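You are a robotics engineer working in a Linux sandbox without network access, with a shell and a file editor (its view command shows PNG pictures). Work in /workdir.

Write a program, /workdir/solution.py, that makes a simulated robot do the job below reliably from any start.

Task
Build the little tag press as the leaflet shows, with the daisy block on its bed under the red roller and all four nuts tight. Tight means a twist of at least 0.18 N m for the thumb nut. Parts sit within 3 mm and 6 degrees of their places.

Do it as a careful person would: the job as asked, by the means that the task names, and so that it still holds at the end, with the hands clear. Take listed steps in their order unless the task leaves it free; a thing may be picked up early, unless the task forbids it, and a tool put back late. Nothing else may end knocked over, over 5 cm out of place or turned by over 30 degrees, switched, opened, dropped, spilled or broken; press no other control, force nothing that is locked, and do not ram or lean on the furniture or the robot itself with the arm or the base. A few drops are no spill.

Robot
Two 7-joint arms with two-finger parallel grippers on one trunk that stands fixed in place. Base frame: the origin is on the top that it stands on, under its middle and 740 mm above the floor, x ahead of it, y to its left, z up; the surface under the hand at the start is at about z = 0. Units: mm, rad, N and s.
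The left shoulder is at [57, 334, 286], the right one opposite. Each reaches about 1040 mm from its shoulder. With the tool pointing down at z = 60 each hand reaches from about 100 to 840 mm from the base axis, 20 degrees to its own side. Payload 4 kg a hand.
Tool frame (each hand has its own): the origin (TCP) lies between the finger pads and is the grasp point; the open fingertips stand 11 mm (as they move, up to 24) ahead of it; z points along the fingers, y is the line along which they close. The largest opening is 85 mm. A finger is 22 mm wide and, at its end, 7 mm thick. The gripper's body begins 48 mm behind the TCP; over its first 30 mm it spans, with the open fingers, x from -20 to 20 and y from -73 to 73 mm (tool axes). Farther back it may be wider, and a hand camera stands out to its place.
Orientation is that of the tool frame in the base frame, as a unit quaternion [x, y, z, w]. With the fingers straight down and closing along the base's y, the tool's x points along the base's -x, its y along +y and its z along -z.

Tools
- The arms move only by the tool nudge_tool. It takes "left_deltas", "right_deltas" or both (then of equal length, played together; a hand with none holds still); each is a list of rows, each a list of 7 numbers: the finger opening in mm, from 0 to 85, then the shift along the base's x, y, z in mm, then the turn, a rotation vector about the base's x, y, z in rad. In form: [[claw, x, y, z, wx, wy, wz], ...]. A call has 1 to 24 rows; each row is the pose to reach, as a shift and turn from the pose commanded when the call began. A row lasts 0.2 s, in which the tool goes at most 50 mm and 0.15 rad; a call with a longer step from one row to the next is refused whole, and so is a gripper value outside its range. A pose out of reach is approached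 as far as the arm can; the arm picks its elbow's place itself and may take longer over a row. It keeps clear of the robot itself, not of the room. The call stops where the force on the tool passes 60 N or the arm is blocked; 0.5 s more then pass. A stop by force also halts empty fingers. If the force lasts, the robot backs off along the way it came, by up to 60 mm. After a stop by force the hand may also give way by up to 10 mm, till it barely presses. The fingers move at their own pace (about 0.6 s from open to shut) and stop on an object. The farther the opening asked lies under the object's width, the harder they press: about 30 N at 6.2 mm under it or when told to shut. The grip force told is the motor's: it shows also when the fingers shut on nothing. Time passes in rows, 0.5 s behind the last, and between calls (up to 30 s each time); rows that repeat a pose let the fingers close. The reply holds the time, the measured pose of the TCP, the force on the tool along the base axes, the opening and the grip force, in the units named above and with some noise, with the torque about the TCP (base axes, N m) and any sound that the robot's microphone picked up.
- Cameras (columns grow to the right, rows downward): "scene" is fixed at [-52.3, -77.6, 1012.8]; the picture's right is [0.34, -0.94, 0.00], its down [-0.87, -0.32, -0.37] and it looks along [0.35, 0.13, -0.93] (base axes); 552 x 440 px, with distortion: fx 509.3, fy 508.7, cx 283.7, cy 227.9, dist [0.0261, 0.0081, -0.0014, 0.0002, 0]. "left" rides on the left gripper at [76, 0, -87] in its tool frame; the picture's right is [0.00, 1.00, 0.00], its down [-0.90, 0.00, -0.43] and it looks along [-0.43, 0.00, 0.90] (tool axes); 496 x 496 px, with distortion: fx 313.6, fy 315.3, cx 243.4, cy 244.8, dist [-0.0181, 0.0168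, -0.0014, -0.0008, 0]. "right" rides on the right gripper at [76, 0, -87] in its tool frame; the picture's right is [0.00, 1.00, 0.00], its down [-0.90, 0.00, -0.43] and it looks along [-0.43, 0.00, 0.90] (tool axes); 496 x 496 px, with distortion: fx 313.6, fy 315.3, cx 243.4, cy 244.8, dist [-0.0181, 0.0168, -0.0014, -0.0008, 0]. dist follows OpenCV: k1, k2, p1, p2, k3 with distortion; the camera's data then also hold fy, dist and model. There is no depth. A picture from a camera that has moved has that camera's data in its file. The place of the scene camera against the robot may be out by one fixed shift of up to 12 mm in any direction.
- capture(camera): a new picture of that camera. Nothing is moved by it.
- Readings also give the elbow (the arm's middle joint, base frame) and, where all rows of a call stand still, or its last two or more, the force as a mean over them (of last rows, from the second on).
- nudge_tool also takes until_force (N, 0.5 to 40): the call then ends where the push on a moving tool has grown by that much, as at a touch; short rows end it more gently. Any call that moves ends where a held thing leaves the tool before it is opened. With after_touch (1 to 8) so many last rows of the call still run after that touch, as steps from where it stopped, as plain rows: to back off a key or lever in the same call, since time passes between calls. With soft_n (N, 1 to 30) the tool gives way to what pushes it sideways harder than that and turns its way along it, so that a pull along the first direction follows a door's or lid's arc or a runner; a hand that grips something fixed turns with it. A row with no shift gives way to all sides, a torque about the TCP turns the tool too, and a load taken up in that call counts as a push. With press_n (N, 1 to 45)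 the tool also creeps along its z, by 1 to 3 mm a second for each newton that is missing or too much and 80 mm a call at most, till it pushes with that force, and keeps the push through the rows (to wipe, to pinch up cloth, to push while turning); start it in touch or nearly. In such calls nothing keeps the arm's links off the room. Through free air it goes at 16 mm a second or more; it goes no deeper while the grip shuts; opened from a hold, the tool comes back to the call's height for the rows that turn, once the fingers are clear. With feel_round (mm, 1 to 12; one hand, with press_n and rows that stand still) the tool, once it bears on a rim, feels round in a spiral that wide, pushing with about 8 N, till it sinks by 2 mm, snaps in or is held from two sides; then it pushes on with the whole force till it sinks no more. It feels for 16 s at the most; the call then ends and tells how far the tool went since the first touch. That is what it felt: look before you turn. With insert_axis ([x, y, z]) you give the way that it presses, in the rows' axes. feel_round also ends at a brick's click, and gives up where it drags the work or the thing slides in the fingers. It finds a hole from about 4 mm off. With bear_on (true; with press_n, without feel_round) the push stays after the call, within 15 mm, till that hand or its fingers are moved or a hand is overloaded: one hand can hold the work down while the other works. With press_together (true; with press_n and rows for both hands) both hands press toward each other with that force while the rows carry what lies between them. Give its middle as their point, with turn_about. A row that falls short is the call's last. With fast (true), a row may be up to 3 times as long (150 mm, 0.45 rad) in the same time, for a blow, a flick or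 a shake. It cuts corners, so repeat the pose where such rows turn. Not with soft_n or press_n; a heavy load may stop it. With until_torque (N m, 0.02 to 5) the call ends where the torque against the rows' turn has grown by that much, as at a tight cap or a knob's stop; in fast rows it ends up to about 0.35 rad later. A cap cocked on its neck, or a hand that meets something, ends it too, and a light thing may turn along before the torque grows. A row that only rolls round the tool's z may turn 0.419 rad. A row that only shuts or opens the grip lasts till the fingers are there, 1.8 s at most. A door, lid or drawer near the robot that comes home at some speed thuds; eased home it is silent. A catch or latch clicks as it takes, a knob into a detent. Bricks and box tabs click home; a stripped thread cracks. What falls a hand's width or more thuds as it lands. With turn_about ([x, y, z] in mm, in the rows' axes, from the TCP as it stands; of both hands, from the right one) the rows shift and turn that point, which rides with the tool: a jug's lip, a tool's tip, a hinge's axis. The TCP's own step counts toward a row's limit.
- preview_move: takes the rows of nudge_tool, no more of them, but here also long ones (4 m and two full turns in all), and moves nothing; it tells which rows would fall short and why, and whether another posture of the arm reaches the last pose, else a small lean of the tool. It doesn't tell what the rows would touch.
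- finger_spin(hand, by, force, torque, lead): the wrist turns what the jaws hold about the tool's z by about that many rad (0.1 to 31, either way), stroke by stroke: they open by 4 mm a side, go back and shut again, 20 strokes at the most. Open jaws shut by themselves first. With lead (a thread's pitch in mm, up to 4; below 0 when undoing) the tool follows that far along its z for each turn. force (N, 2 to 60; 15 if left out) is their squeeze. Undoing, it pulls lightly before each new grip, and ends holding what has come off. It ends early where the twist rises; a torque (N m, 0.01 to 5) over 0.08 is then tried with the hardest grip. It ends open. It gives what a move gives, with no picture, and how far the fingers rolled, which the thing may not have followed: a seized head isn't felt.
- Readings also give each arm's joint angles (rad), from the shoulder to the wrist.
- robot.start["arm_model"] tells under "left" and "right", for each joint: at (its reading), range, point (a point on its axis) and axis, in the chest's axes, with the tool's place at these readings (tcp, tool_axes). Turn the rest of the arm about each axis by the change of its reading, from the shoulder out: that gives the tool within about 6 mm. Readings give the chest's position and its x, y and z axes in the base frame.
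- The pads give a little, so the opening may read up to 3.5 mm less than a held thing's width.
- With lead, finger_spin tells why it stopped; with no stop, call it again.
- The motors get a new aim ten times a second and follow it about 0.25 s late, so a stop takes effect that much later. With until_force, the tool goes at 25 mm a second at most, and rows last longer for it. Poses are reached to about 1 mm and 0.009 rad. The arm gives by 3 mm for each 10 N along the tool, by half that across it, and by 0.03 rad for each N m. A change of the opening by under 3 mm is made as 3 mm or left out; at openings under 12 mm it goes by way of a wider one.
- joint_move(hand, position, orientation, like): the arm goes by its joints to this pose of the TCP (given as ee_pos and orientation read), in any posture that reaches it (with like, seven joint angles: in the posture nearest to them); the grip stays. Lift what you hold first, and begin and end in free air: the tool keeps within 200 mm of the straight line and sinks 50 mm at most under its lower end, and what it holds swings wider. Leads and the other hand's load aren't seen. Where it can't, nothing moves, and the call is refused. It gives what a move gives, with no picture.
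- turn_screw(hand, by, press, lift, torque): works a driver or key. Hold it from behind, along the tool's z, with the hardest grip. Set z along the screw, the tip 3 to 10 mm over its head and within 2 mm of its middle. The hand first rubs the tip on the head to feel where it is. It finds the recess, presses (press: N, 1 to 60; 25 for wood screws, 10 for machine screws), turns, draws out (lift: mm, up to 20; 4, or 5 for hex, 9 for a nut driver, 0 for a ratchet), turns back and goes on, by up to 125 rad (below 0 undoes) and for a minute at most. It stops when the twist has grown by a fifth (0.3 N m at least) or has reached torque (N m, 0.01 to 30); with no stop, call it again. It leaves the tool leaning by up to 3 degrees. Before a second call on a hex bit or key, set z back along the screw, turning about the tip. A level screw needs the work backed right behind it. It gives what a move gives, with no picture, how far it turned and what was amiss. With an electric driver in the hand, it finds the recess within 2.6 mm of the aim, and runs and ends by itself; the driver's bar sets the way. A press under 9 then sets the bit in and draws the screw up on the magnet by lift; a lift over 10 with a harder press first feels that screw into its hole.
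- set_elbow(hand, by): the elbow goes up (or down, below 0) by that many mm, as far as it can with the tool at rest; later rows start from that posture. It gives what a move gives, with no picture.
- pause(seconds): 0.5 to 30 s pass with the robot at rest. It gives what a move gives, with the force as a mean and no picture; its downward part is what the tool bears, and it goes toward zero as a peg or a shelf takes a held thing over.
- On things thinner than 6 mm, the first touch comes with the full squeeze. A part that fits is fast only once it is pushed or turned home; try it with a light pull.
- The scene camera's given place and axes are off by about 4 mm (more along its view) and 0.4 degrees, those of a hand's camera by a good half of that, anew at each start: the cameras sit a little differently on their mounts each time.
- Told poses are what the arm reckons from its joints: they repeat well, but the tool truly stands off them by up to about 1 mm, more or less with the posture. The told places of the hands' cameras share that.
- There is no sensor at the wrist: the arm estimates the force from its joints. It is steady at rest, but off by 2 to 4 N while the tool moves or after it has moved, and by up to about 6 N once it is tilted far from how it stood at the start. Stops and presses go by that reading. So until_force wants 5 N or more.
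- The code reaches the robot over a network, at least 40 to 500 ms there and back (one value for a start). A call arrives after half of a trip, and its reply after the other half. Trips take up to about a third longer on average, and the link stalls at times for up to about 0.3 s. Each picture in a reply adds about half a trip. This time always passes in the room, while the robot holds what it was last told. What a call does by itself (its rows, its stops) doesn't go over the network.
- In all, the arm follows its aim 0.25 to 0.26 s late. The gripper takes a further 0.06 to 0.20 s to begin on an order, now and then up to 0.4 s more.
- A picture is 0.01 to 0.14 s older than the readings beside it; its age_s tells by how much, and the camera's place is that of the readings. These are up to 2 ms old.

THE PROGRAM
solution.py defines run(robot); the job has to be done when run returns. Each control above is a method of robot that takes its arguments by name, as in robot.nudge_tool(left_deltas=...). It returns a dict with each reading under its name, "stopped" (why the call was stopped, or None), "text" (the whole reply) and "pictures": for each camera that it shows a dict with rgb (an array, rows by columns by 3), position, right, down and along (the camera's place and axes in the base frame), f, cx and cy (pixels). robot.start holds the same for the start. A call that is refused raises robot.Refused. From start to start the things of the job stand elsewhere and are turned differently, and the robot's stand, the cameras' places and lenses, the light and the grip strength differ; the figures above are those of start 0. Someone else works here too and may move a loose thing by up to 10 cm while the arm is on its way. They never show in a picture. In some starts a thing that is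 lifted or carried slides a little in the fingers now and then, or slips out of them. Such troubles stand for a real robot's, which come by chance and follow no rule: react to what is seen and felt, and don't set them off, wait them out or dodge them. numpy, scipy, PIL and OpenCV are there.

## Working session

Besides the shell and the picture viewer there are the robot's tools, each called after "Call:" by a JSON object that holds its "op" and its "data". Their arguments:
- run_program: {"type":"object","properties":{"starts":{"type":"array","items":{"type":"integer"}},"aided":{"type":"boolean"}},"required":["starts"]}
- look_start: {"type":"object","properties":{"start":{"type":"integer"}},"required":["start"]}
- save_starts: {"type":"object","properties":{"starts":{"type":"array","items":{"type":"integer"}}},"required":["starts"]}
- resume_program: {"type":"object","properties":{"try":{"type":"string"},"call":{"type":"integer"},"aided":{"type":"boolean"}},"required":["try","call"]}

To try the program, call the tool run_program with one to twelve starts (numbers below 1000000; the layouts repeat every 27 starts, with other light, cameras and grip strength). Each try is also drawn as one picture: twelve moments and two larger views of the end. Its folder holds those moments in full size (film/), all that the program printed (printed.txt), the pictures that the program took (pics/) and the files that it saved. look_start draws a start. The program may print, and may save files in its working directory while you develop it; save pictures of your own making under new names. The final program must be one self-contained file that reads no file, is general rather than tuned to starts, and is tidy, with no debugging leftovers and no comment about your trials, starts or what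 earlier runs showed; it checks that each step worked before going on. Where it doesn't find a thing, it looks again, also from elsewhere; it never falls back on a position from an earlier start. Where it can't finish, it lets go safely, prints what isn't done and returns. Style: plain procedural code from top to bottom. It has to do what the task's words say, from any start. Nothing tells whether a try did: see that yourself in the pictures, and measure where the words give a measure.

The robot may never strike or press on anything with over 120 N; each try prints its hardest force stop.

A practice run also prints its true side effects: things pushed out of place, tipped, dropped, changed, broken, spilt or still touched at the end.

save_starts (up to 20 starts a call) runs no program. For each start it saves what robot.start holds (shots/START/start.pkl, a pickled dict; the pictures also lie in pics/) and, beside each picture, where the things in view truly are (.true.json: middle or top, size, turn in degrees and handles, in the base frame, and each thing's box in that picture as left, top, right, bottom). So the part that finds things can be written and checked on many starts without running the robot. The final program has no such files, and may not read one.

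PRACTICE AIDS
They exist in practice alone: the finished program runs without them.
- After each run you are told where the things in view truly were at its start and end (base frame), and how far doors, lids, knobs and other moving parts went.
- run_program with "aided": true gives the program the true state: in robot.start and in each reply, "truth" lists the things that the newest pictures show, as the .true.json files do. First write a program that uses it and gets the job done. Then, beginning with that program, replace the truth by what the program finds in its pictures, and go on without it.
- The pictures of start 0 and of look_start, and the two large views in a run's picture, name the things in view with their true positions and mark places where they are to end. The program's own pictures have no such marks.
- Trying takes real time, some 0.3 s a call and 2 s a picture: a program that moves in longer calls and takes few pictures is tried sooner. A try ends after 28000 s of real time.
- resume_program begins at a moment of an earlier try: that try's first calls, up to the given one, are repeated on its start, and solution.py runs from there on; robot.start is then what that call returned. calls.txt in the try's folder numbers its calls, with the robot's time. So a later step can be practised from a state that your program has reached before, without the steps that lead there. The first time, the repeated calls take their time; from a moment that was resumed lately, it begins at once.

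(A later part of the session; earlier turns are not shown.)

```bash
cd /workdir; cat src/i_work.py src/z_dev.py
```

```text
# ---------------------------------------------------------------- handling the parts

NAMES = {"frame": "side frame", "steel": "steel roller", "bed": "press bed", "daisy": "daisy block",
         "bearing": "bearing block", "rubber": "rubber roller", "pressure": "pressure block", "bar": "bridge bar",
         "nut": "thumb nut"}
OVER_STUDS = 163
NUT_TWIST = 0.22


def tool_for(place):
    """The tool pose that brings the load to this place."""
    return place @ inverse(state["load"][1])


def fit_load(view, in_hand, spread, starts=(pose(),)):
    thing = MODELS[state["load"][0]], view["tool"] @ in_hand
    share, motion = best_fit([view], [thing], starts, spread, view["tool"], scenery()[:-1])
    return share, inverse(view["tool"]) @ motion @ thing[1]


def gauge_load(view):
    """Measures a gripped part while it still stands, and how far from there the camera alone would put it."""
    kind, in_hand = state["load"]
    share, in_hand = fit_load(view, in_hand, (1.5, 0.5, 0.05, 0.01, 0.003, 0.02), [flat(x, 0) for x in (0, -2, 2)])
    seen_share, seen = fit_load(view, in_hand, (2, 0.5, 3, 0.01, 0.02, 0.02))
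    note("gauge", kind, vec(in_hand @ inverse(state["load"][1])), share, vec(seen @ inverse(in_hand)), seen_share)  #DEV
    keep("gauge", view, [(kind, view["tool"] @ in_hand)])  #DEV
    state["load"] = kind, in_hand
    state["bias"] = seen @ inverse(in_hand) if distance(seen, in_hand) < 5 else pose()


def measure_load(view):
    """Measures how the load sits in the fingers. Tells whether it is seen there, about as it was gripped."""
    kind, seen = state["load"][0], state["bias"] @ state["load"][1]
    firm = fit_load(view, seen, (0.5, 0.5, 0.05, 0.01, 0.005, 0.02))
    slides = [pose((x, 0, z), turn * Y) for x in (0, -5, 5) for z in (0, 5, 11, 18) for turn in (0, -0.15, 0.15)]
    loose = fit_load(view, seen, (3, 0.5, 3, 0.01, 0.1, 0.02), slides[:1] if firm[0] > 0.75 else slides)
    slid = loose[1] @ inverse(firm[1])
    changed = distance(slid, pose()) > 1.5 or np.linalg.norm(turn_between(pose(), slid)) > 0.015
    share, seen = loose if changed and loose[0] > firm[0] + 0.11 else firm
    note("load", kind, vec(firm[1] @ inverse(state["bias"] @ state["load"][1])), firm[0], vec(slid), loose[0], "SLID" * (seen is loose[1]))  #DEV
    keep("load", view, [(kind, view["tool"] @ seen)])  #DEV
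    if share < 0.3:
        return False
    state["load"] = kind, inverse(state["bias"]) @ seen
    slid = state["load"][1] @ state["plan"]["grip"]
    return distance(slid, pose()) < 7 and np.linalg.norm(turn_between(pose(), slid)) < 0.15


def lift_out(hand, place):
    """Lifts the load straight up till nothing is round it any more. Tells whether it came free."""
    kind, start, room = state["load"][0], tool_pose(hand), obstacles(hand, press_things())
    hemmed = [height for height in range(30, 160, 10) if part_gap(kind, raised(place, height), room) < 3]
    if not hemmed:
        return move(hand, [raised(start, 30)], step=10)
    return move(hand, [raised(start, hemmed[-1] + 20)], step=5, until_force=20)


def take(plan):
    """Grips a part as planned and lifts it. Tells whether it is in the fingers."""
    part, hand, grip, width = plan["part"], plan["hand"], plan["grip"], plan["width"]
    planned = plan["from"] @ grip
    state["claw"][hand] = open_width(width)
    if not travel(hand, backed_off(planned)):
        part["failed"].append((hand, planned))
        return False
    part["pose"] = plan["from"]
    if not confirm(look(hand), part):
        hunt(part, plan["from"][:3, 3])
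        return False
    place = part["pose"]
    goal = place @ grip
    if distance(goal, planned) > 6 or np.linalg.norm(turn_between(planned, goal)) > 0.15:
        return False
    move(hand, [backed_off(goal, 45), goal], step=5, until_force=10)
    off = inverse(tool_pose(hand)) @ goal
    note("at grip", vec(off), np.array(reading(hand, "ft_force")))  #DEV
    if distance(off, pose()) < 3 and -4 < set_claw(hand, 0) - width < 3:
        note("gripped", reading(hand, "opening"), reading(hand, "gripper_force"))  #DEV
        in_hand = pose(off[:3, 3] * (1, 0, 1), turn_between(pose(), off) * Y) @ inverse(grip)
        state.update(plan=plan, load=(part["kind"], in_hand))
        part["pose"] = None
        gauge_load(look(hand))
        if lift_out(hand, place):
            return True
        move(hand, [goal], step=5, until_force=10)
    note("bad grip", reading(hand, "opening"))  #DEV
    state["load"] = None
    set_claw(hand, open_width(width))
    move(hand, [backed_off(tool_pose(hand))], step=15)
    failed = [*part["failed"], (hand, goal)]
    hunt(part, place[:3, 3], [place])
    part["failed"] = failed
    return False


def let_go(hand):
    """Opens a little, draws back and opens wider."""
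    width, state["load"] = reading(hand, "opening"), None
    set_claw(hand, width + 8)
    move(hand, [backed_off(tool_pose(hand), 18)], step=8)
    state["claw"][hand] = open_width(width)
    move(hand, [backed_off(tool_pose(hand), BACK_OFF - 18)], step=25)


def set_down(hand, part, place):
    """Stands the load on the table. Tells whether it is there."""
    if not travel(hand, raised(tool_for(place), 20)):
        return False
    measure_load(look(hand))
    goal = raised(tool_for(place), max(0, 0.5 - lowest(tool_for(place), round(reading(hand, "opening")))))
    if move(hand, [raised(goal, 6)], step=5, until_force=10):
        move(hand, [raised(goal, -1)], step=1.5, until_force=6)
    note("set down", vec(inverse(place) @ load_pose()))  #DEV
    if tool_pose(hand)[2, 3] - goal[2, 3] > 5:
        state["bare"] = np.minimum(state["bare"], np.linalg.norm(GROUND - place[:3, 3], axis=2) - 50)
        move(hand, [raised(goal, 40)], step=15)
        return False
    let_go(hand)
    part["pose"], part["failed"] = place, []
    return True


def put_away(hand, part):
    """Frees the hand of its load on a bare place nearby; where there is none, on whatever is under it."""
    room, width = obstacles(hand, known_things()), round(reading(hand, "opening"))
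    for attempt in range(5):
        places, here = np.reshape(relay_places(part, load_pose()), (-1, 4, 4)), tool_pose(hand)
        tools = tool_for(places)
        costs = 10 * tools[:, 2, 2] - 8 * places[:, 2, 2] + np.maximum(0, -lowest(tools, width))
        costs += [distance(here, tool) / 30 + 2 * np.linalg.norm(turn_between(here, tool)) for tool in tools]
        costs += strain(hand, tools, backed_off(tools), raised(tools, 40)) if len(tools) else 0
        clear = (places[k] for k in np.argsort(costs) if np.isfinite(costs[k]) and grip_gap(hand, tools[k], width, room) > 3)
        if any(set_down(hand, part, place) for place in itertools.islice(clear, attempt, attempt + 1)):
            return
    height = underside(tool_pose(hand), width, state["load"])
    move(hand, [raised(tool_pose(hand), -height - 2)], step=5, until_force=8)
    place = load_pose()
    let_go(hand)
    hunt(part, place[:3, 3])


def hover(hand, seat, height):
    """Holds the load that high over its seat and measures both. Tells whether all is as it should be."""
    move(hand, [raised(tool_for(state["press"] @ seat), height)], step=5, until_force=14)
    view = look(hand)
    shown = measure_load(view) and measure_press([view])
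    note("hover", vec(inverse(state["press"] @ seat) @ load_pose()))  #DEV
    return shown


def insert(hand, kind, seat):
    """Lowers the load into its seat. Tells whether it got all the way down."""
    entry, stop = ENTRY[kind] - seat[2, 3], state["plan"]["let go"]
    stages = [(entry + 3, 3, 10), (max(entry - 8, stop + 2), 2, 7)] + [(stop + 8, 5, 10)] * int(entry > stop + 17)
    stages.append((stop if stop and kind != "nut" else stop - 3, 1.5, 6))
    down = seat[2, 3] + stop + np.clip(entry - stop - 2.5, 2, 3.5)
    for aside in (0, 0, 1.2, -1.2):
        if not (hover(hand, seat, entry + 16) and hover(hand, seat, entry + 9)):
            break
        goal = tool_for(state["press"] @ seat) @ pose((aside, 0, 0))
        all(move(hand, [raised(goal, height)], step=step, until_force=force) for height, step, force in stages)
        if down < load_pose()[2, 3] < down + 20:
            measure_load(look(hand))
        note("down", vec(inverse(state["press"] @ seat) @ load_pose()), np.array(reading(hand, "ft_force")))  #DEV
        if load_pose()[2, 3] < down:
            return True
        move(hand, [raised(tool_pose(hand), ENTRY[kind] + 16 - load_pose()[2, 3])], step=8)
    move(hand, [raised(tool_pose(hand), max(0, OVER_STUDS - load_pose()[2, 3]))], step=10)
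    return False


def bring(hand, kind, seat):
    """Carries the load to a place high over its seat. Returns the seat, turned as suits the arm, or None."""
    for _ in range(3):
        choices = seat_choices(hand, kind, seat, state["load"][1])
        if not choices:
            return None
        seat = choices[0][1]
        if not travel(hand, raised(tool_for(state["press"] @ seat), OVER_STUDS - seat[2, 3])):
            return None
        view, expected = look(hand), state["press"]
        if not measure_load(view):
            return None
        if not measure_press([view]):
            find_press()
        elif distance(expected, state["press"]) < 8:
            return seat
    return None


def look_down_at(hand, part, seat):
    """Rises over the press and measures a part near its seat. Returns its pose, or None where it isn't seen there."""
    move(hand, [raised(tool_pose(hand), max(0, 205 - tool_pose(hand)[2, 3]))])
    view, kind = look(hand), part["kind"]
    measure_press([view])
    place, starts, spread = state["press"] @ seat, [pose()], (1, 1, 1, 0.02, 0.02, 0.02)
    if kind == "nut":
        starts, spread = [pose(z * UP) for z in (0, 2.5, 5)], (0.1, 0.1, 1, 0.02, 0.02, 1e-4)
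    elif kind == "bed":
        starts, spread = [flat(x, 0) for x in (0, -2, 2, -4, 4)], (1, 1, 0.3, 0.002, 0.002, 0.02)
    share, motion = best_fit([view], [(MODELS[kind], place)], starts, spread, place, scenery(part))
    frame = motion @ place
    note("in seat", kind, vec(inverse(state["press"] @ seat) @ frame), share)  #DEV
    keep("seat", view, [(kind, frame)])  #DEV
    return frame if share > 0.5 else None


def lies_in(part, seat):
    """Whether a part's measured pose is that of this seat, either way round. A nut may still be up on its thread."""
    if part["pose"] is None:
        return False
    off, kind = inverse(state["press"] @ seat) @ part["pose"], part["kind"]
    axes = [2] if kind == "nut" else [0] if kind in ON_REST else [0, 2]
    in_line = all(abs(off[axis, axis]) > np.cos(0.1 if kind == "nut" else 0.06) for axis in axes)
    upright = off[2, 2] > 0 or kind in ("bar", *ON_REST)
    shift = apply(off, MODELS[kind]["middle"]) - MODELS[kind]["middle"]
    centred = np.linalg.norm(shift[:2]) < (1.8 if kind == "bed" else 2.2)
    return in_line and upright and centred and -3 < shift[2] < (8 if kind == "nut" else 2.6)


def build_in(hand, part, seat):
    """Leaves the load in its seat, and measures where it then lies."""
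    seat = bring(hand, part["kind"], seat)
    if seat is not None and insert(hand, part["kind"], seat):
        let_go(hand)
        part["pose"] = look_down_at(hand, part, seat)
        if not lies_in(part, seat):
            hunt(part, (state["press"] @ seat)[:3, 3], [state["press"] @ seat])


def carry_out(plan, seat):
    """Takes a part and brings it to the seat or to the place that the plan names. Finds it again if it falls."""
    part, hand = plan["part"], plan["hand"]
    note("== plan", part["kind"], hand, plan["cost"], vec(plan["from"]), vec(plan["grip"]), plan["relay"] is not None and vec(plan["relay"]))  #DEV
    try:
        if take(plan) and measure_load(look(hand)):
            test_drop(plan, seat)  #DEV
            if plan["relay"] is None:
                build_in(hand, part, seat)
            else:
                set_down(hand, part, plan["relay"])
        if state["load"]:
            note("put away")  #DEV
            put_away(hand, part)
    except Slipped:
        near, state["load"] = load_pose()[:3, 3], None
        note("SLIPPED", near, extras(state["reply"]))  #DEV
        set_claw(hand, open_width(plan["width"]))
        move(hand, [backed_off(tool_pose(hand), 50)], step=5, until_force=15)
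        place = state["press"] @ seat
        hunt(part, near, [place] * int(np.linalg.norm((near - place[:3, 3])[:2]) < 40))


def loose_parts(kind=None):
    return [part for part in state["parts"] if part["seat"] is None and kind in (None, part["kind"])]


def plan_aside(part):
    """A plan to move a part to a place on the table from where it can be fetched later, or None."""
    return plan_grip(part, dict(STEPS)[part["kind"]][0], relay=True, direct=False)


def choose(kind, seat):
    """The easiest plan to bring a loose part of this kind nearer to its seat, or to clear the way to one."""
    if all(part["pose"] is None for part in loose_parts(kind)):
        rollers = [part["pose"][:3, 3] for part in loose_parts() if part["kind"] in ON_REST and part["pose"] is not None]
        hunt(loose_parts(kind)[0], rollers[0] if rollers and kind in ON_REST else None)
    found = [part for part in loose_parts(kind) if part["pose"] is not None]
    plans = [plan for part in found if stands_upright(part) and (plan := plan_grip(part, seat))]
    if min((plan["cost"] for plan in plans), default=np.inf) > RELAY_COST:
        plans += [plan for part in found if (plan := plan_grip(part, seat, True, stands_upright(part)))]
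    if not plans and kind in ON_REST:
        lying = brought_to_rest(kind, found[0]["pose"])
        for roll in (0.26, -0.26, 0.44, -0.44):
            found[0]["pose"] = lying @ pose(turn=roll * X)
            plans += filter(None, [plan_aside(found[0])])
        found[0]["pose"] = lying
    neighbours = [part for part in loose_parts() if part["pose"] is not None and part is not found[0]]
    for part in sorted(neighbours, key=lambda part: distance(part["pose"], found[0]["pose"])):
        if not plans and distance(part["pose"], found[0]["pose"]) < 150:
            plans += filter(None, [plan_aside(part)])
    if not plans:
        raise Unfinished(f"no hand can take a {NAMES[kind]}")
    return min(plans, key=lambda plan: plan["cost"])


def clear_round_press():
    """Moves those parts aside that the hands could no longer reach once the press has grown."""
    for part in loose_parts():
        earlier = [(MODELS[kind], state["press"] @ seat) for kind, seats in
                   itertools.takewhile(lambda step: step[0] != part["kind"], STEPS) for seat in seats]
        for _ in range(6):
            if part["pose"] is None or plan_grip(part, None, in_the_way=earlier) or not (plan := plan_aside(part)):
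                break
            carry_out(plan, dict(STEPS)[part["kind"]][0])


def install(kind, seat):
    """Puts one part of this kind into this seat. Returns that part."""
    for _ in range(20):
        for part in loose_parts(kind):
            if lies_in(part, seat):
                off = inverse(state["press"]) @ part["pose"]
                part["seat"] = flat(*off[:2, 3], yaw_of(off), seat[2, 3]) if kind == "bed" else seat
                return part
        carry_out(choose(kind, seat), seat)
    raise Unfinished(f"a {NAMES[kind]} won't go into its place")


def wring(hand):
    """Turns the nut between the fingers as far as the pads take it along. Shutting on it can turn it back a little."""
    set_claw(hand, 0)
    command("nudge_tool", **{hand + "_deltas": [[0, 0, 0, 0, 0, 0, -0.05 * k] for k in range(1, 7)]})
    set_claw(hand, 34)
    command("nudge_tool", **{hand + "_deltas": [[34, 0, 0, 0, 0, 0, 0.1 * k] for k in range(1, 4)]})
    nut_yaw(hand)  #DEV


def spin_down(hand):
    """Spins the nut between the fingers down and wrings it home. Tells whether it then bears the twist."""
    rolled = 0
    while rolled < 50:
        reply = command("finger_spin", hand=hand, by=31, force=15, torque=NUT_TWIST, lead=1.0)
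        note("spin", extras(reply), vec(inverse(state["press"]) @ tool_pose(hand))[:3])  #DEV
        rolled = np.inf if reply["stopped"] else rolled + max(reply.get("fingers rolled", 0), 8)
    nut_yaw(hand)  #DEV
    wring(hand)
    reply = command("finger_spin", hand=hand, by=3, force=15, torque=NUT_TWIST)
    note("check", extras(reply))  #DEV
    nut_yaw(hand)  #DEV
    wring(hand)
    return "torque asked for" in str(reply["stopped"])


def tighten(part):
    """Screws a nut that sits on its stud down till it is tight."""
    grip, seat = grips("nut")[0][0], part["seat"]
    for _ in range(4):
        choices = [(cost + 5 * (hand != state["hand"]) + np.linalg.norm(turn_between(tool_pose(hand), state["press"] @ turned @ grip)),
                    hand, turned) for hand in HANDS for cost, turned in seat_choices(hand, "nut", seat, inverse(grip))]
        _, hand, turned = min(choices, key=lambda choice: choice[0])
        state["claw"][hand] = 34
        if not travel(hand, raised(state["press"] @ turned @ grip, 55)):
            continue
        place = look_down_at(hand, part, seat)
        if place is not None:
            goal = raised(state["press"] @ turned @ grip, np.clip(place[2, 3] - seat[2, 3], 1, 5))
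            tight = move(hand, [raised(goal, 25), goal], step=5, until_force=10) and spin_down(hand)
            place = look_down_at(hand, part, seat)
            if tight and place is not None and place[2, 3] < seat[2, 3] + 2.5:
                return
    raise Unfinished("a thumb nut won't get tight")


def withdraw():
    """Sets down what is still held and parks the working hand."""
    hand = state["hand"]
    with contextlib.suppress(Unfinished, Slipped, state["robot"].Refused):
        if state["load"]:
            put_away(hand, state["plan"]["part"])
    state["load"] = None
    with contextlib.suppress(Unfinished, state["robot"].Refused):
        travel(state["hand"], parked(state["hand"]))


def run(robot):
    state.update(robot=robot, start=robot.start, reply=robot.start, hand="left", load=None, parts=[], fixed=[],
                 claw={hand: 85.0 for hand in HANDS}, mount={hand: MOUNT for hand in HANDS})
    to_do = [(kind, seat) for kind, seats in STEPS for seat in seats]
    try:
        if not resumed():  #DEV
            first_look()
            clear_round_press()
        while to_do:
            kind, seat = to_do[0]
            if checkpoint(kind, seat): to_do.pop(0); continue  #DEV
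            if kind == "daisy":
                seat = raised(next(part["seat"] for part in state["parts"] if part["kind"] == "bed"), 10)
            part = install(kind, seat)
            if kind == "nut":
                tighten(part)
            to_do.pop(0)
        print("The press is built.")
    except (Unfinished, robot.Refused) as reason:
        print(f"Stopped: {reason}. Not done:", ", ".join(NAMES[kind] for kind, _ in to_do))
    if "fence" in state:
        withdraw()




import pickle, time, traceback, base64, zlib
LOG = open('log.txt', 'w')
DEV = {'calls': 0, 'truth': [], 'views': open('views.pkl', 'wb'), 'n': 0}
KIND = {'tag press base': 'base', 'side frame': 'frame', 'bearing block': 'bearing', 'pressure block': 'pressure', 'bridge bar': 'bar', 'steel roller': 'steel', 'rubber roller': 'rubber', 'press bed': 'bed', 'daisy relief block': 'daisy', 'thumb nut': 'nut'}
np.set_printoptions(suppress=True, linewidth=200)
def note(*a): print(f"{DEV['calls']:4d} {state['reply']['t']:6.0f}", *[np.round(x, 2) if isinstance(x, (float, np.floating, np.ndarray)) else x for x in a], file=LOG, flush=True)
def vec(m): return np.r_[m[:3, 3], np.degrees(Rotation.from_matrix(m[:3, :3]).as_rotvec())]
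def extras(r): return {k: (v[:75] if isinstance(v, str) and k == 'stopped' else v) for k, v in r.items() if not k.startswith(('left_', 'right_', 'chest', 'truth', 'text', 'pictures')) and k != 't' and 'allow a turn' not in k}
def keep(tag, view, things):
    pickle.dump(dict(tag=tag, call=view.get('call'), things=things, press=state.get('press'), load=state['load'], parts=[dict(p) for p in state['parts']]), DEV['views']); DEV['views'].flush()
_command, _look, _run = command, look, run
def command(name, **a):
    DEV['calls'] += 1
    try: r = _command(name, **a)
    except state['robot'].Refused as e: note('REFUSED', name, str(e)[:200]); raise
    except Slipped: note('   heard', state['reply'].get('heard')); raise
    if 'truth' in r and name == 'capture':
        for t in r['truth']:
            k = KIND.get(t['name'], t['name'])
            key = (k, tuple(t['centre']), t.get('yaw'))
            held = state['load'] and state['load'][0] == k and np.linalg.norm(np.subtract(t['centre'], load_pose()[:3, 3])) < 90
            if not held and not any(o[0] == k and np.abs(np.subtract(o[1], key[1])).max() < 1.5 for o in DEV['truth']):
                DEV['truth'].append(key); note('   TRUTH', *key, t.get('size'))
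    if r.get('heard'): note('   SOUND', r['heard'])
    return r
def look(hand):
    v = _look(hand); v['call'] = DEV['calls']
    pickle.dump(dict(tag='view', call=v['call'], view={k: x for k, x in v.items() if k not in ('image', 'rgb', 'blockers')}), DEV['views']); DEV['views'].flush()
    return v
def pack():
    s = {k: v for k, v in state.items() if k not in ('robot', 'reply', 'fixed', 'start', 'bare', 'fence')}
    s['start'] = {k: state['start'][k] for k in ('arm_model', 'chest position')}
    s['fixed'] = [([k for k in MODELS if MODELS[k] is m][0], f) for m, f in state['fixed']]
    s['bare'] = np.uint8(np.minimum(state['bare'], 250)); s['fence'] = np.int16(state['fence'])
    return zlib.compress(pickle.dumps((s, DEV['calls'], DEV['n'])))
def resumed():
    if not RESUME: return False
    s, DEV['calls'], DEV['skip'] = pickle.loads(zlib.decompress(base64.b64decode(RESUME)))
    s['fixed'] = [(MODELS[k], f) for k, f in s['fixed']]; s['bare'] = np.float32(s['bare'])
    state.update(s); command('pause', seconds=0.5)
    return True
def checkpoint(kind, seat):
    DEV['n'] += 1
    if DEV['n'] < DEV.get('skip', 0) or DEV['n'] > LAST: return True
    note('######## step', DEV['n'], kind, 'cpu', round(time.process_time()))
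    open(f"state{DEV['n']}_{DEV['calls']}.bin", 'wb').write(pack())
    return False
def nut_yaw(hand):
    if 'truth' in state['start'] or 'truth' in state['robot'].start:
        r = command('capture', camera=hand); here = tool_pose(hand)[:2, 3]
        note('   nut yaw', [t['yaw'] for t in r['truth'] if t['name'] == 'thumb nut' and np.linalg.norm(np.subtract(t['centre'][:2], here)) < 10])
def test_drop(plan, seat):
    """practice only: lets the load fall near the press"""
    if not DROP or plan['relay'] is not None or DEV.get('dropped') == DEV['n']: return
    rng = DEV.setdefault('rng', np.random.default_rng(int(abs(state['robot'].start['right_ee_pos'][0] * 1000 + state['robot'].start['left_ee_pos'][1] * 10))))
    DEV['dropped'] = DEV['n']
    if rng.random() > DROP: return
    hand, kind = plan['hand'], plan['part']['kind']
    seat = seat_choices(hand, kind, seat, state['load'][1])[0][1]
    way = find_way(hand, tool_pose(hand), raised(tool_for(state['press'] @ seat), OVER_STUDS - seat[2, 3]), round(reading(hand, 'opening')), state['load'])
    if not way: return
    near = [k for k, t in enumerate(way) if np.all(np.abs(apply(inverse(state['press']), (t @ state['load'][1])[:3, 3])[:2]) < (135, 105))]
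    k = rng.choice(near); move(hand, way[1:k + 1] or way[:1])
    note('TEST DROP', vec(inverse(state['press']) @ load_pose()))
    load, state['load'] = state['load'], None
    set_claw(hand, open_width(plan['width'])); state['load'] = load
    raise Slipped
def run(robot):
    try: _run(robot)
    except Exception: note(traceback.format_exc()); print(traceback.format_exc()[-400:])
    note('end')
```

```bash
cd /workdir; cat src/c_camera.py src/d_find.py
```

```text
# ---------------------------------------------------------------- cameras and edge fitting

MOUNT = np.array([[0, -0.90264, -0.43040, 75.8], [1, 0, 0, 0], [0, -0.43040, 0.90264, -86.3], [0, 0, 0, 1]])
PAD_EDGES = [((11, 49.5, -23), (11, 49.5, 3), 12), ((11, 44.4, -23), (11, 44.4, 3), 12),
             ((9.5, 45, 10.6), (9.5, 48, 10.6), 8), ((11, 45, -25.7), (11, 48.3, -25.7), 6),
             ((-4, 42.5, 11.05), (4, 42.5, 11.05), 10), ((-10.25, 42.5, -10), (-10.25, 42.5, 2), 10)]


def fingertip(opening):
    """How far the fingertips stand ahead of the TCP."""
    return np.interp(opening, (0, 16, 30, 45, 56, 66, 74, 85), (24, 23.8, 23, 21.3, 19.3, 17, 14.7, 11))


def finger_solids(opening):
    """The fingers as they hide things from their hand's camera, in the tool frame."""
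    inner, tip = opening / 2, fingertip(opening)
    pieces = [box((-22, 22), (-40, 40), (-70, -46), 1e3)]
    for a in BOTH:
        pieces += [box((-12, 12), (a * (inner - 0.4), a * (inner + 9)), (tip - 39, tip + 0.8), 1e3),
                   box((-9, 9), (a * (inner + 7), a * (inner + 16)), (tip - 39, tip - 4), 1e3),
                   box((-20, 20), (a * (inner * 0.6), a * 75), (-70, tip - 41), 1e3)]
    return {"solids": [piece[0][0] for piece in pieces]}


def make_view(picture, camera):
    return {"rgb": picture["rgb"], "camera": camera, "focal": np.array([picture["f"], picture["fy"]]),
            "centre": np.array([picture["cx"], picture["cy"]]), "dist": np.array(picture["dist"], float),
            "image": cv2.GaussianBlur(picture["rgb"].astype(np.float32), (0, 0), 0.7), "blockers": []}


def hand_view(picture, position, opening, mount):
    tool = np.eye(4)
    axes = np.column_stack([picture["right"], picture["down"], picture["along"]]) @ MOUNT[:3, :3].T
    tool[:3, :3], tool[:3, 3] = Rotation.from_matrix(axes).as_matrix(), position
    view = make_view(picture, tool @ mount)
    view.update(tool=tool, opening=opening, blockers=[(finger_solids(opening), tool)])
    return view


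def project(view, points):
    local = (np.asarray(points) - view["camera"][:3, 3]) @ view["camera"][:3, :3]
    depth = np.maximum(local[..., 2], 1.0)
    x, y = local[..., 0] / depth, local[..., 1] / depth
    k1, k2, p1, p2 = view["dist"][:4]
    square = np.minimum(x * x + y * y, 4.0)
    gain = 1 + k1 * square + k2 * square ** 2
    bent = np.stack([x * gain + 2 * p1 * x * y + p2 * (square + 2 * x * x),
                     y * gain + 2 * p2 * x * y + p1 * (square + 2 * y * y)], -1)
    return bent * view["focal"] + view["centre"]


def on_level(view, pixels, height):
    """Where the rays through these pixels meet the level plane at that height."""
    matrix = np.array([[view["focal"][0], 0, view["centre"][0]], [0, view["focal"][1], view["centre"][1]], [0, 0, 1]])
    straight = cv2.undistortPoints(np.reshape(pixels, (-1, 1, 2)).astype(float), matrix, view["dist"])[:, 0]
    rays = np.c_[straight, np.ones(len(straight))] @ view["camera"][:3, :3].T
    eye = view["camera"][:3, 3]
    return eye + rays * ((height - eye[2]) / np.minimum(rays[:, 2:], -0.02))


def in_picture(view, pixels, border=3):
    return np.all((pixels >= border) & (pixels < np.array(view["rgb"].shape[1::-1]) - border), axis=-1)


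def sample(image, pixels):
    pixels = np.asarray(pixels, np.float32)
    return cv2.remap(image, pixels[..., 0], pixels[..., 1], cv2.INTER_CUBIC, borderMode=cv2.BORDER_REPLICATE)


def hidden(points, eye, things):
    """Which points are hidden from the eye by these (model, pose) pairs."""
    result = np.zeros(len(points), bool)
    for shape, frame in things:
        back = inverse(frame)
        local, local_eye = apply(back, points), apply(back, eye)
        for planes, _ in shape["solids"]:
            at_point = planes[:, 3:] - 0.12 - planes[:, :3] @ local.T
            at_eye = (planes[:, 3] - 0.12 - planes[:, :3] @ local_eye)[:, None]
            rate = at_point - at_eye
            along = at_point / np.where(np.abs(rate) < 1e-9, 1e-9, rate)
            result |= np.where(rate < 0, along, 0).max(0).clip(0) < np.where(rate >= 0, along, 1).min(0).clip(None, 1)
    return result


def silhouette(view, things):
    """A mask of the pixels that these (model, pose) pairs cover."""
    mask = np.zeros(view["rgb"].shape[:2], np.uint8)
    for shape, frame in things:
        for _, corners in shape["solids"]:
            corners = apply(frame, corners)
            depth = (corners - view["camera"][:3, 3]) @ view["camera"][:3, 2] - 20
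            if depth.min() < 0:
                front, back = np.nonzero(np.outer(depth > 0, depth <= 0))
                part = (depth[front] / (depth[front] - depth[back]))[:, None]
                corners = np.vstack([corners[depth > 0], corners[front] + part * (corners[back] - corners[front])])
            if len(corners):
                pixels = np.round(np.clip(project(view, corners), -9000, 9000) * 4).astype(np.int32)
                cv2.fillConvexPoly(mask, cv2.convexHull(pixels), 1, shift=2)
    return mask


def edge_points(edges, frame, eye):
    """The edge samples in the base frame, a rod's outline set to where the eye sees it."""
    points, tangents, radius = apply(frame, edges[:, :3]), edges[:, 3:6] @ frame[:3, :3].T, edges[:, 12:]
    toward = eye - points
    toward -= tangents * (toward * tangents).sum(1, keepdims=True)
    sine = radius / np.maximum(np.linalg.norm(toward, axis=1, keepdims=True), 20)
    toward = unit(toward)
    return points + radius * (np.sqrt(1 - sine ** 2) * np.cross(tangents, toward) + sine * toward), tangents


def edge_pixels(view, points, tangents):
    """Pixels, edge normals in the picture, and pixels per mm along the edge."""
    pixels = project(view, points)
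    run = project(view, points + 0.1 * tangents) - pixels
    return pixels, unit(run)[:, ::-1] * (-1, 1), np.linalg.norm(run, axis=1) * 10


def visible_edges(view, shape, frame, others=()):
    edges, eye = shape["edges"], view["camera"][:3, 3]
    points, tangents = edge_points(edges, frame, eye)
    pixels, _, stretch = edge_pixels(view, points, tangents)
    scale = view["focal"][0] / np.linalg.norm(points - eye, axis=1)
    keep = in_picture(view, pixels) & (stretch > 0.2 * scale)
    keep[keep] = ~hidden(points[keep], eye, [(shape, frame), *others, *view["blockers"]])
    return edges[keep]


def nearest_edge(view, pixels, normals, reach):
    """For each sample: how far along its normal the picture has an edge, and how strong that is."""
    steps = np.arange(-reach - 1.5, reach + 1.51, 0.5)
    line = pixels[:, None] + steps[None, :, None] * normals[:, None]
    sideways = (normals[:, ::-1] * (-1, 1))[:, None]
    profile = sum(sample(view["image"], line + k * sideways) for k in (-1, 0, 1)) / 3
    slope = np.linalg.norm(profile[:, 2:] - profile[:, :-2], axis=2)
    before, here, after, steps = slope[:, :-2], slope[:, 1:-1], slope[:, 2:], steps[2:-2]
    peaks = (here >= before) & (here > after) & (here > 2.5)
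    merit = np.where(peaks, np.sqrt(here) * np.exp(-0.5 * (steps / reach) ** 2), 0)
    best = (np.arange(len(pixels)), merit.argmax(1))
    offset = steps[best[1]] + 0.25 * (before - after)[best] / np.minimum((before - 2 * here + after)[best], -1e-6)
    return np.where(peaks[best], offset, reach), np.where(peaks[best], here[best], 0)


def crowded(pixels, normals):
    """Which samples have a second edge running so close by that the two blur into one."""
    one, other = cKDTree(pixels).query_pairs(4, output_type="ndarray").T
    apart = np.abs(((pixels[one] - pixels[other]) * normals[one]).sum(1))
    close = (np.abs((normals[one] * normals[other]).sum(1)) > 0.9) & (apart > 0.7) & (apart < 2.6)
    result = np.zeros(len(pixels), bool)
    result[one[close]] = result[other[close]] = True
    return result


def edge_errors(view, seen, things, axes, reach):
    """For the seen edge samples: how their pixels move with the axes, their offsets, weights, and which are found."""
    eye, along = view["camera"][:3, 3], view["camera"][:3, 2]
    samples = [edge_points(edges, frame, eye) for edges, (_, frame) in zip(seen, things)]
    points, tangents = (np.vstack(column) for column in zip(*samples))
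    pixels, normals, _ = edge_pixels(view, points, tangents)
    offset, strength = nearest_edge(view, pixels, normals, reach)
    trust = np.minimum(strength / 15, 1) ** 2 / (1 + (offset / (0.3 * reach)) ** 2)
    if reach <= 3:
        trust[crowded(pixels, normals)] *= 0.15
    depth = ((points - eye) @ along)[:, None]
    across = normals @ view["camera"][:3, :2].T
    slope = view["focal"][0] / depth * (across - along * ((points - eye) * across).sum(1, keepdims=True) / depth)
    rows = np.c_[slope @ axes[:3, :3], np.cross(points - axes[:3, 3], slope) @ axes[:3, :3]]
    return rows, offset, trust, (np.abs(offset) < 0.9) & (strength > 4)


def fit(views, things, spread, axes=None, others=(), reaches=(6, 4, 3, 2, 2, 1.5)):
    """Moves (model, pose) pairs as one body till their edges lie on those in the pictures.

    spread is how far they may be off along and about the axes. Returns the motion, the share of the
    visible edge samples that were found, and the number of those samples.
    """
    axes = pose(things[0][1][:3, 3]) if axes is None else axes
    change, motion, weights = np.zeros(6), np.eye(4), 1 / np.array(spread, float) ** 2
    for step, reach in enumerate(reaches):
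        moved = [(shape, motion @ frame) for shape, frame in things]
        if step in (0, 3):
            seen = [[visible_edges(view, *thing, [*moved[:k], *moved[k + 1:], *others])
                     for k, thing in enumerate(moved)] for view in views]
        errors = [edge_errors(view, edges, moved, axes, reach)
                  for view, edges in zip(views, seen) if sum(map(len, edges)) >= 12]
        if not errors:
            return motion, 0.0, 0
        rows, offset, trust, found = map(np.concatenate, zip(*errors))
        change += np.linalg.solve(rows.T @ (rows * trust[:, None]) + np.diag(weights),
                                  rows.T @ (trust * offset) - weights * change)
        motion = axes @ pose(change[:3], change[3:]) @ inverse(axes)
    return motion, float(found.mean()), len(found)


def best_fit(views, things, starts, spread, axes, others, enough=1.0):
    """Fits from several starts, given as motions along the axes, since near edges can be taken for each other.

    Returns the best share of edges found, and the motion that gives it.
    """
    fits = []
    for start in starts:
        start = axes @ start @ inverse(axes)
        motion, share, count = fit(views, [(shape, start @ frame) for shape, frame in things], spread, axes, others)
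        fits.append((share * min(1, count / 25), motion @ start))
        if fits[-1][0] > enough:
            break
    return max(fits, key=lambda entry: entry[0])


def calibrate(view):
    """The camera's true place on its hand, from where it sees the open fingers' pads, and how well they fit."""
    rows = [row for a in BOTH for start, end, count in PAD_EDGES
            for row in edge(np.multiply(start, (1, a, 1)), np.multiply(end, (1, a, 1)), UP, UP,
                            np.linalg.norm(np.subtract(end, start)) / count)]
    pads = {"solids": [], "edges": np.array(rows)}
    view = {**view, "camera": MOUNT, "blockers": []}
    points = pads["edges"][:, :3]
    _, normals, _ = edge_pixels(view, points, pads["edges"][:, 3:6])
    across = np.arange(-4.5, 4.6, 0.4)
    shifts = np.array(list(itertools.product(across, across, np.arange(-9, 9.1, 1.0)))) @ MOUNT[:3, :3].T
    pixels = project(view, points + shifts[:, None])
    contrast = np.linalg.norm(sample(view["image"], pixels + normals) - sample(view["image"], pixels - normals), axis=2)
    rough = pose(shifts[np.sqrt(contrast).mean(1).argmax()])
    motion, share, _ = fit([view], [(pads, rough)], (5, 5, 5, 1e-4, 1e-4, 0.003), pose(), (), (2.5, 2, 2, 1.5, 1.5))
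    return inverse(motion @ rough) @ MOUNT, share


# ---------------------------------------------------------------- finding things in pictures

# Ranges of warmth, pinkness and brightness, as log ratios to the table's colour.
COLOURS = {
    "table": ((-0.08, 0.08), (-0.07, 0.07), (-0.7, 0.5)), "base": ((0.06, 0.3), (-0.08, 0.08), (-2, -0.25)),
    "frame": ((0.25, 0.88), (0.28, 1), (-1.3, 0.5)), "rubber": ((0.8, 1.6), (0.3, 0.9), (-1.5, 0.3)),
    "bearing": ((0.2, 0.58), (-0.16, 0.02), (-0.75, 0.6)), "pressure": ((0.13, 0.42), (-0.1, 0.1), (-2.5, -0.4)),
    "bar": ((0.09, 0.36), (-0.09, 0.07), (-0.45, 0.9)), "steel": ((0.09, 0.42), (-0.06, 0.17), (-0.7, 0.9)),
    "bed": ((0.16, 0.42), (-0.08, 0.05), (-0.05, 0.8)), "daisy": ((0.42, 1), (-0.27, -0.02), (-0.9, 0.4)),
    "nut": ((0.45, 2.2), (-1.2, -0.21), (-1.4, 0.8)),
}


def tones(view):
    """The picture as warmth, pinkness and brightness against the table, the bluest large thing in it."""
    if "tones" not in view:
        logs = np.log(view["image"] + 4)
        grid = np.mgrid[4:logs.shape[1]:8, 4:logs.shape[0]:8].reshape(2, -1).T
        ground = on_level(view, grid, 0)
        near = (np.abs(ground[:, 0] - 435) < 430) & (np.abs(ground[:, 1]) < 600)
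        shown = silhouette(view, view["blockers"])[grid[:, 1], grid[:, 0]] == 0
        colours = logs[grid[:, 1], grid[:, 0]][shown & near if (shown & near).sum() > 200 else shown]
        colours = colours[colours.mean(1) > np.percentile(colours.mean(1), 15)]
        order = np.argsort(colours[:, 2] - colours[:, 0])
        logs -= np.median(colours[order[int(0.75 * len(order)):int(0.97 * len(order))]], 0)
        view["tones"] = logs @ np.array([[1, 1, 1 / 3], [0, -2, 1 / 3], [-1, 1, 1 / 3]], np.float32)
    return view["tones"]


def colour_map(view, kind, others=()):
    """1 where the picture has this kind's colour, -1 where it has not, 0 where the fingers or these others show."""
    low, high = np.transpose(COLOURS[kind])
    mask = cv2.inRange(tones(view), low, high)
    if kind in ("base", "pressure"):
        mask |= cv2.inRange(tones(view), (-0.2, -0.15, -5), (0.45, 0.15, -0.9))
    result = cv2.medianBlur(mask, 3) / np.float32(127.5) - 1
    result[silhouette(view, [*view["blockers"], *others]) > 0] = 0
    return result


def window(view, colours, kind, frame, size=72):
    """A small view round a thing, and the colour map as that view sees it."""
    middle = apply(frame, MODELS[kind]["middle"])
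    scale = 0.3 * size * np.linalg.norm(middle - view["camera"][:3, 3]) / (view["focal"][0] * MODELS[kind]["radius"])
    offset = size / 2 - scale * project(view, middle)
    small = cv2.warpAffine(colours, np.c_[scale * np.eye(2), offset], (size, size))
    return {**view, "focal": view["focal"] * scale, "centre": view["centre"] * scale + offset, "rgb": small}, small


def stencil(view, kind, frame):
    """Weights that are positive on a thing's coloured body and negative on a rim round it."""
    solids = MODELS[kind]["solids"]
    inside = silhouette(view, [({"solids": solids[:1] if kind == "rubber" else solids}, frame)])
    rim = cv2.dilate(inside, np.ones((7, 7), np.uint8)) - inside
    return np.float32(0.6 * inside / max(inside.sum(), 1) - 0.4 * rim / max(rim.sum(), 1))


def colour_match(view, colours, kind, frame):
    small_view, small = window(view, colours, kind, frame)
    return float((stencil(small_view, kind, frame) * small).sum())


def slide_onto_colour(view, colours, kind, frame):
    """Shifts a thing level to where its silhouette best covers its colour. Returns the match and the pose."""
    small_view, small = window(view, colours, kind, frame)
    scores = cv2.matchTemplate(np.pad(small, 14), stencil(small_view, kind, frame), cv2.TM_CCORR)
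    _, best, _, corner = cv2.minMaxLoc(scores)
    middle = apply(frame, MODELS[kind]["middle"])
    moved = on_level(small_view, project(small_view, middle) + corner - 14, middle[2])[0]
    return best, pose(moved - middle) @ frame


def settle(view, kind, frame, others=(), slack=4.0, lean=1e-4):
    """Fits a resting thing to the picture. Returns its pose and the share of its edges that were found."""
    middle = pose(apply(frame, MODELS[kind]["middle"]))
    spin = 1e-4 if kind == "nut" and abs(frame[2, 2]) > 0.9 else slack / 40
    spread = (slack, slack, 0.02 + 30 * lean, lean, lean, spin)
    scale = view["focal"][0] / distance(middle, view["camera"])
    reach = np.clip(slack * scale, 2.5, 8)
    motion, share, count = fit([view], [(MODELS[kind], frame)], spread, middle, others,
                               (reach, 0.7 * reach, max(0.5 * reach, 2), 2, 2, 1.5))
    return motion @ frame, share * min(1, count / 40)


def patches(colours):
    """The area and centre of each coloured patch, also of those that hang on another by a thin neck."""
    found = []
    for neck in (1, 5, 11):
        mask = cv2.morphologyEx(np.uint8(colours > 0), cv2.MORPH_OPEN, np.ones((neck, neck), np.uint8))
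        _, _, boxes, centres = cv2.connectedComponentsWithStats(mask)
        for area, centre in zip(boxes[1:, 4], centres[1:]):
            if area > 25 and all(np.linalg.norm(centre - other) > 0.4 * area ** 0.5 for _, other in found):
                found.append((area, centre))
    return found


def sightings(view, kind, rests, others=(), wanted=lambda place: True):
    """Things of this kind that the picture may show, in these resting poses, as (merit, pose), the best first."""
    colours, shape = colour_map(view, kind, others), MODELS[kind]
    found = []
    for area, centre in patches(colours):
        for rest in rests:
            height = apply(rest, shape["middle"])[2]
            place = on_level(view, centre, height)[0]
            scale = view["focal"][0] / np.linalg.norm(place - view["camera"][:3, 3])
            if not (0.12 < area / (scale * shape["radius"]) ** 2 < 9 and wanted(place)):
                continue
            standing = abs(rest[2, 2]) > 0.9
            yaws = [0] if kind == "nut" and standing else np.arange(0, PI if standing else 2 * PI, PI / 12)
            centred = pose(-apply(rest, shape["middle"])) @ rest
            tried = [slide_onto_colour(view, colours, kind, pose(place, yaw * UP) @ centred) for yaw in yaws]
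            for match, frame in sorted(tried, key=lambda entry: -entry[0])[:2]:
                if match > 0.3:
                    frame = slide_onto_colour(view, colours, kind, frame)[1]
                    frame, share = settle(view, kind, frame, others)
                    found.append((share * colour_match(view, colours, kind, frame), frame))
    return sorted(found, key=lambda entry: -entry[0])


def well_shown(view, kind, frame, others=()):
    """Whether most of a thing would be in this picture."""
    points = apply(frame, MODELS[kind]["edges"][::7, :3])
    shown = in_picture(view, project(view, points)) & ((points - view["camera"][:3, 3]) @ view["camera"][:3, 2] > 30)
    return shown.mean() > 0.7 and (shown & ~hidden(points, view["camera"][:3, 3], [*view["blockers"], *others])).mean() > 0.7


def best_sightings(views, kind, rests, others=(), wanted=lambda place: True):
    """The sightings of a kind in several pictures, each judged in all pictures that should show it."""
    found = sorted((entry for view in views for entry in sightings(view, kind, rests, others, wanted)),
                   key=lambda entry: -entry[0])
    colours = [colour_map(view, kind, others) for view in views]
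    judged = []
    for merit, frame in found:
        if merit < 0.35 * found[0][0] or any(distance(frame, other) < 15 for _, other in judged):
            continue
        merits = [merit]
        for view, colour in zip(views, colours):
            if well_shown(view, kind, frame, others):
                fitted, share = settle(view, kind, frame, others)
                merits.append(max(share * colour_match(view, colour, kind, fitted), 0))
        judged.append(((max(merits) + sum(merits[1:]) / (len(merits) - 0.5)) / 2, frame))
    return sorted(judged, key=lambda entry: -entry[0])


def colour_volume(views, kind, corner, size, others):
    """Rates the voxels of a box from -1 to 1 by how well the pictures agree that this kind's colour is there."""
    points = corner + VOXEL * np.moveaxis(np.indices(size), 0, -1).reshape(size[0], -1, 3)
    twins = [thing for thing in others if thing[0] is MODELS[kind]]
    votes = []
    for view in views:
        pixels = project(view, points)
        ahead = (points - view["camera"][:3, 3]) @ view["camera"][:3, 2] > 50
        votes.append(sample(colour_map(view, kind, twins), pixels).clip(-1, 1) * (in_picture(view, pixels) & ahead))
    likely = np.max(votes, 0) > 0.3
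    for view, vote in zip(views, votes):
        vote[likely] *= ~hidden(points[likely], view["camera"][:3, 3], others)
    return np.where(likely, np.mean(votes + np.minimum(votes, 0), 0).clip(-1, 1), -1).reshape(size)


def coloured_body(kind):
    """Some points of a part that have its colour, about the part's middle."""
    cloud = MODELS[kind]["cloud"] - MODELS[kind]["middle"]
    cloud = cloud[np.abs(cloud[:, 0]) < 38] if kind in ("steel", "rubber") else cloud
    return cloud[np.random.default_rng(0).permutation(len(cloud))[:120]]


def poses_in_volume(volume, corner, kind, middle):
    """Poses of any tilt near a middle that put a part where the volume is rated best, by a random climb."""
    random, body, shape = np.random.default_rng(0), 0.92 * coloured_body(kind), MODELS[kind]
    turns, middles = Rotation.random(3000, random).as_matrix(), middle + random.normal(0, shape["radius"] / 6, (3000, 3))
    ratings = np.full(len(turns), -np.inf)
    for stride in np.geomspace(0.3, 0.03, 40):
        new_turns = Rotation.from_rotvec(random.normal(0, stride, middles.shape)).as_matrix() @ turns
        new_middles = middles + random.normal(0, 16 * stride, middles.shape)
        cells = (new_turns @ body.T + (new_middles - corner)[:, :, None]) / VOXEL
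        new_ratings = map_coordinates(volume, cells.swapaxes(0, 1), order=1, cval=-1).mean(1)
        better = new_ratings > ratings
        turns[better], middles[better], ratings[better] = new_turns[better], new_middles[better], new_ratings[better]
        kept = np.argsort(-ratings)[:max(300, int(0.8 * len(ratings)))]
        turns, middles, ratings = turns[kept], middles[kept], ratings[kept]
    spreads = (turns * (shape["half"] / shape["radius"]) ** 2) @ turns.swapaxes(1, 2)
    features = np.c_[spreads.reshape(-1, 9) / 0.06, middles / 5]
    chosen = []
    for k in np.flatnonzero(ratings > max(0.05, ratings[0] - 0.25)):
        if len(chosen) < 16 and all(np.linalg.norm(features[k] - features[other]) > 1 for other in chosen):
            chosen.append(k)
    return [pose(middles[k], Rotation.from_matrix(turns[k]).as_rotvec()) @ pose(turn=(flip, 0, 0)) @ pose(-shape["middle"])
            for k in chosen for flip in (0, PI)]


def coloured_places(views, kind, near, reach, others):
    """The colour volume round a place, its corner, and the middles of its clumps, the best first."""
    corner = np.array([near[0] - reach, near[1] - reach, 0])
    volume = colour_volume(views, kind, corner, (2 * reach // VOXEL, 2 * reach // VOXEL, 200 // VOXEL), others)
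    sigma = MODELS[kind]["radius"] / (2.5 * VOXEL)
    density = gaussian_filter(np.maximum(volume - 0.3, 0), sigma, mode="constant")
    peaks = np.argwhere((density == maximum_filter(density, 7)) & (density > max(0.01, 0.25 * density.max())))
    return volume, corner, sorted(corner + VOXEL * peaks, key=lambda peak: -density[tuple((peak - corner).astype(int) // VOXEL)])


def evidence(views, kind, frame, others):
    """How far the edges found outweigh those missed, and the share found times the share of right colour."""
    weight = found = count = coloured = 0
    points = apply(frame, coloured_body(kind) + MODELS[kind]["middle"])
    for view in views:
        motion, share, samples = fit([view], [(MODELS[kind], frame)], (1, 1, 1, 0.004, 0.004, 0.01), None, others, (2.5, 2, 1.5))
        pixels = project(view, apply(motion, points))
        shown = in_picture(view, pixels) & ~hidden(points, view["camera"][:3, 3], [*others, *view["blockers"]])
        coloured += (sample(colour_map(view, kind), pixels[None])[0][shown] > 0).sum()
        weight, found, count = weight + shown.sum(), found + share * samples, count + samples
    return found - 0.5 * count, found / max(count, 60) * min(1, 0.3 + coloured / max(weight, 1))


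def fit_freely(views, kind, frame, others):
    middle = pose(apply(frame, MODELS[kind]["middle"]))
    for reaches in ((8, 6, 5, 4, 3, 3), (4, 3, 2.5, 2, 2, 2)):
        frame = fit(views, [(MODELS[kind], frame)], (4, 4, 4, 0.15, 0.15, 0.15), middle, others, reaches)[0] @ frame
    return frame


def seen_through(views, points):
    """For each point: 1 if some picture shows the table behind it, -1 if they show only other things, else 0."""
    bare, covered = np.zeros(points.shape[:-1], bool), np.zeros(points.shape[:-1], bool)
    for view in views:
        pixels = project(view, points)
        ahead = (points - view["camera"][:3, 3]) @ view["camera"][:3, 2] > 50
        colour = sample(colour_map(view, "table"), pixels) * (in_picture(view, pixels) & ahead)
        bare |= colour > 0.5
        covered |= colour < -0.5
    return np.where(bare, 1, -covered.astype(int))


def cell_of(points):
    """The indices into the ground map of these places."""
    cells = np.round((np.asarray(points)[..., :2] - GROUND[0, 0, :2]) / CELL).astype(int)
    return tuple(np.moveaxis(np.clip(cells, 0, np.array(GROUND.shape[:2]) - 1), -1, 0))


def find_leaflet(views, base):
    """The pose of the leaflet's foot edge, x pointing away from the base, which it faces."""
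    ranges = np.arange(0, 2 * PI, 0.05), np.arange(90, 450, 8), np.arange(-450, 451, 12)
    yaws, ahead, aside = (axis.ravel() for axis in np.meshgrid(*ranges))
    forward = np.c_[np.cos(yaws), np.sin(yaws)]
    sideways = forward[:, ::-1] * (-1, 1)
    feet = base[:2, 3] + ahead[:, None] * forward + aside[:, None] * sideways
    scores = np.zeros(len(feet))
    for height in (0, 80, 160):
        clear = seen_through(views, GROUND + height * UP)
        probes = [(14, y, -1) for y in range(-195, 196, 39)] + [(-14, y, 1) for y in range(-195, 196, 39)]
        probes += [(x, a * y, sign) for x in (14, 35) for a in BOTH for y, sign in ((196, -1), (226, 1))]
        for x, y, sign in probes:
            scores += sign * clear[cell_of(feet + (x + height * LEAFLET_LEAN) * forward + y * sideways)]
    best = scores.argmax()
    rough = flat(*feet[best], yaws[best])
    near = sorted(views, key=lambda view: len(visible_edges(view, MODELS["leaflet"], rough)))[-3:]
    offsets = itertools.product((0, 10, 20), (-14, 0, 14), (-0.04, 0, 0.04), near)
    fitted = [settle(view, "leaflet", rough @ flat(x, y, yaw), slack=8)[0] for x, y, yaw, view in offsets]
    return max(fitted, key=lambda frame: sum(settle(view, "leaflet", frame, slack=2)[1] for view in near))


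CELL, VOXEL = 5, 4
GROUND = np.dstack([*np.mgrid[-150:1100:CELL, -800:800:CELL], np.zeros((1250 // CELL, 1600 // CELL))])
LEAFLET_LEAN = 150 / 263
```

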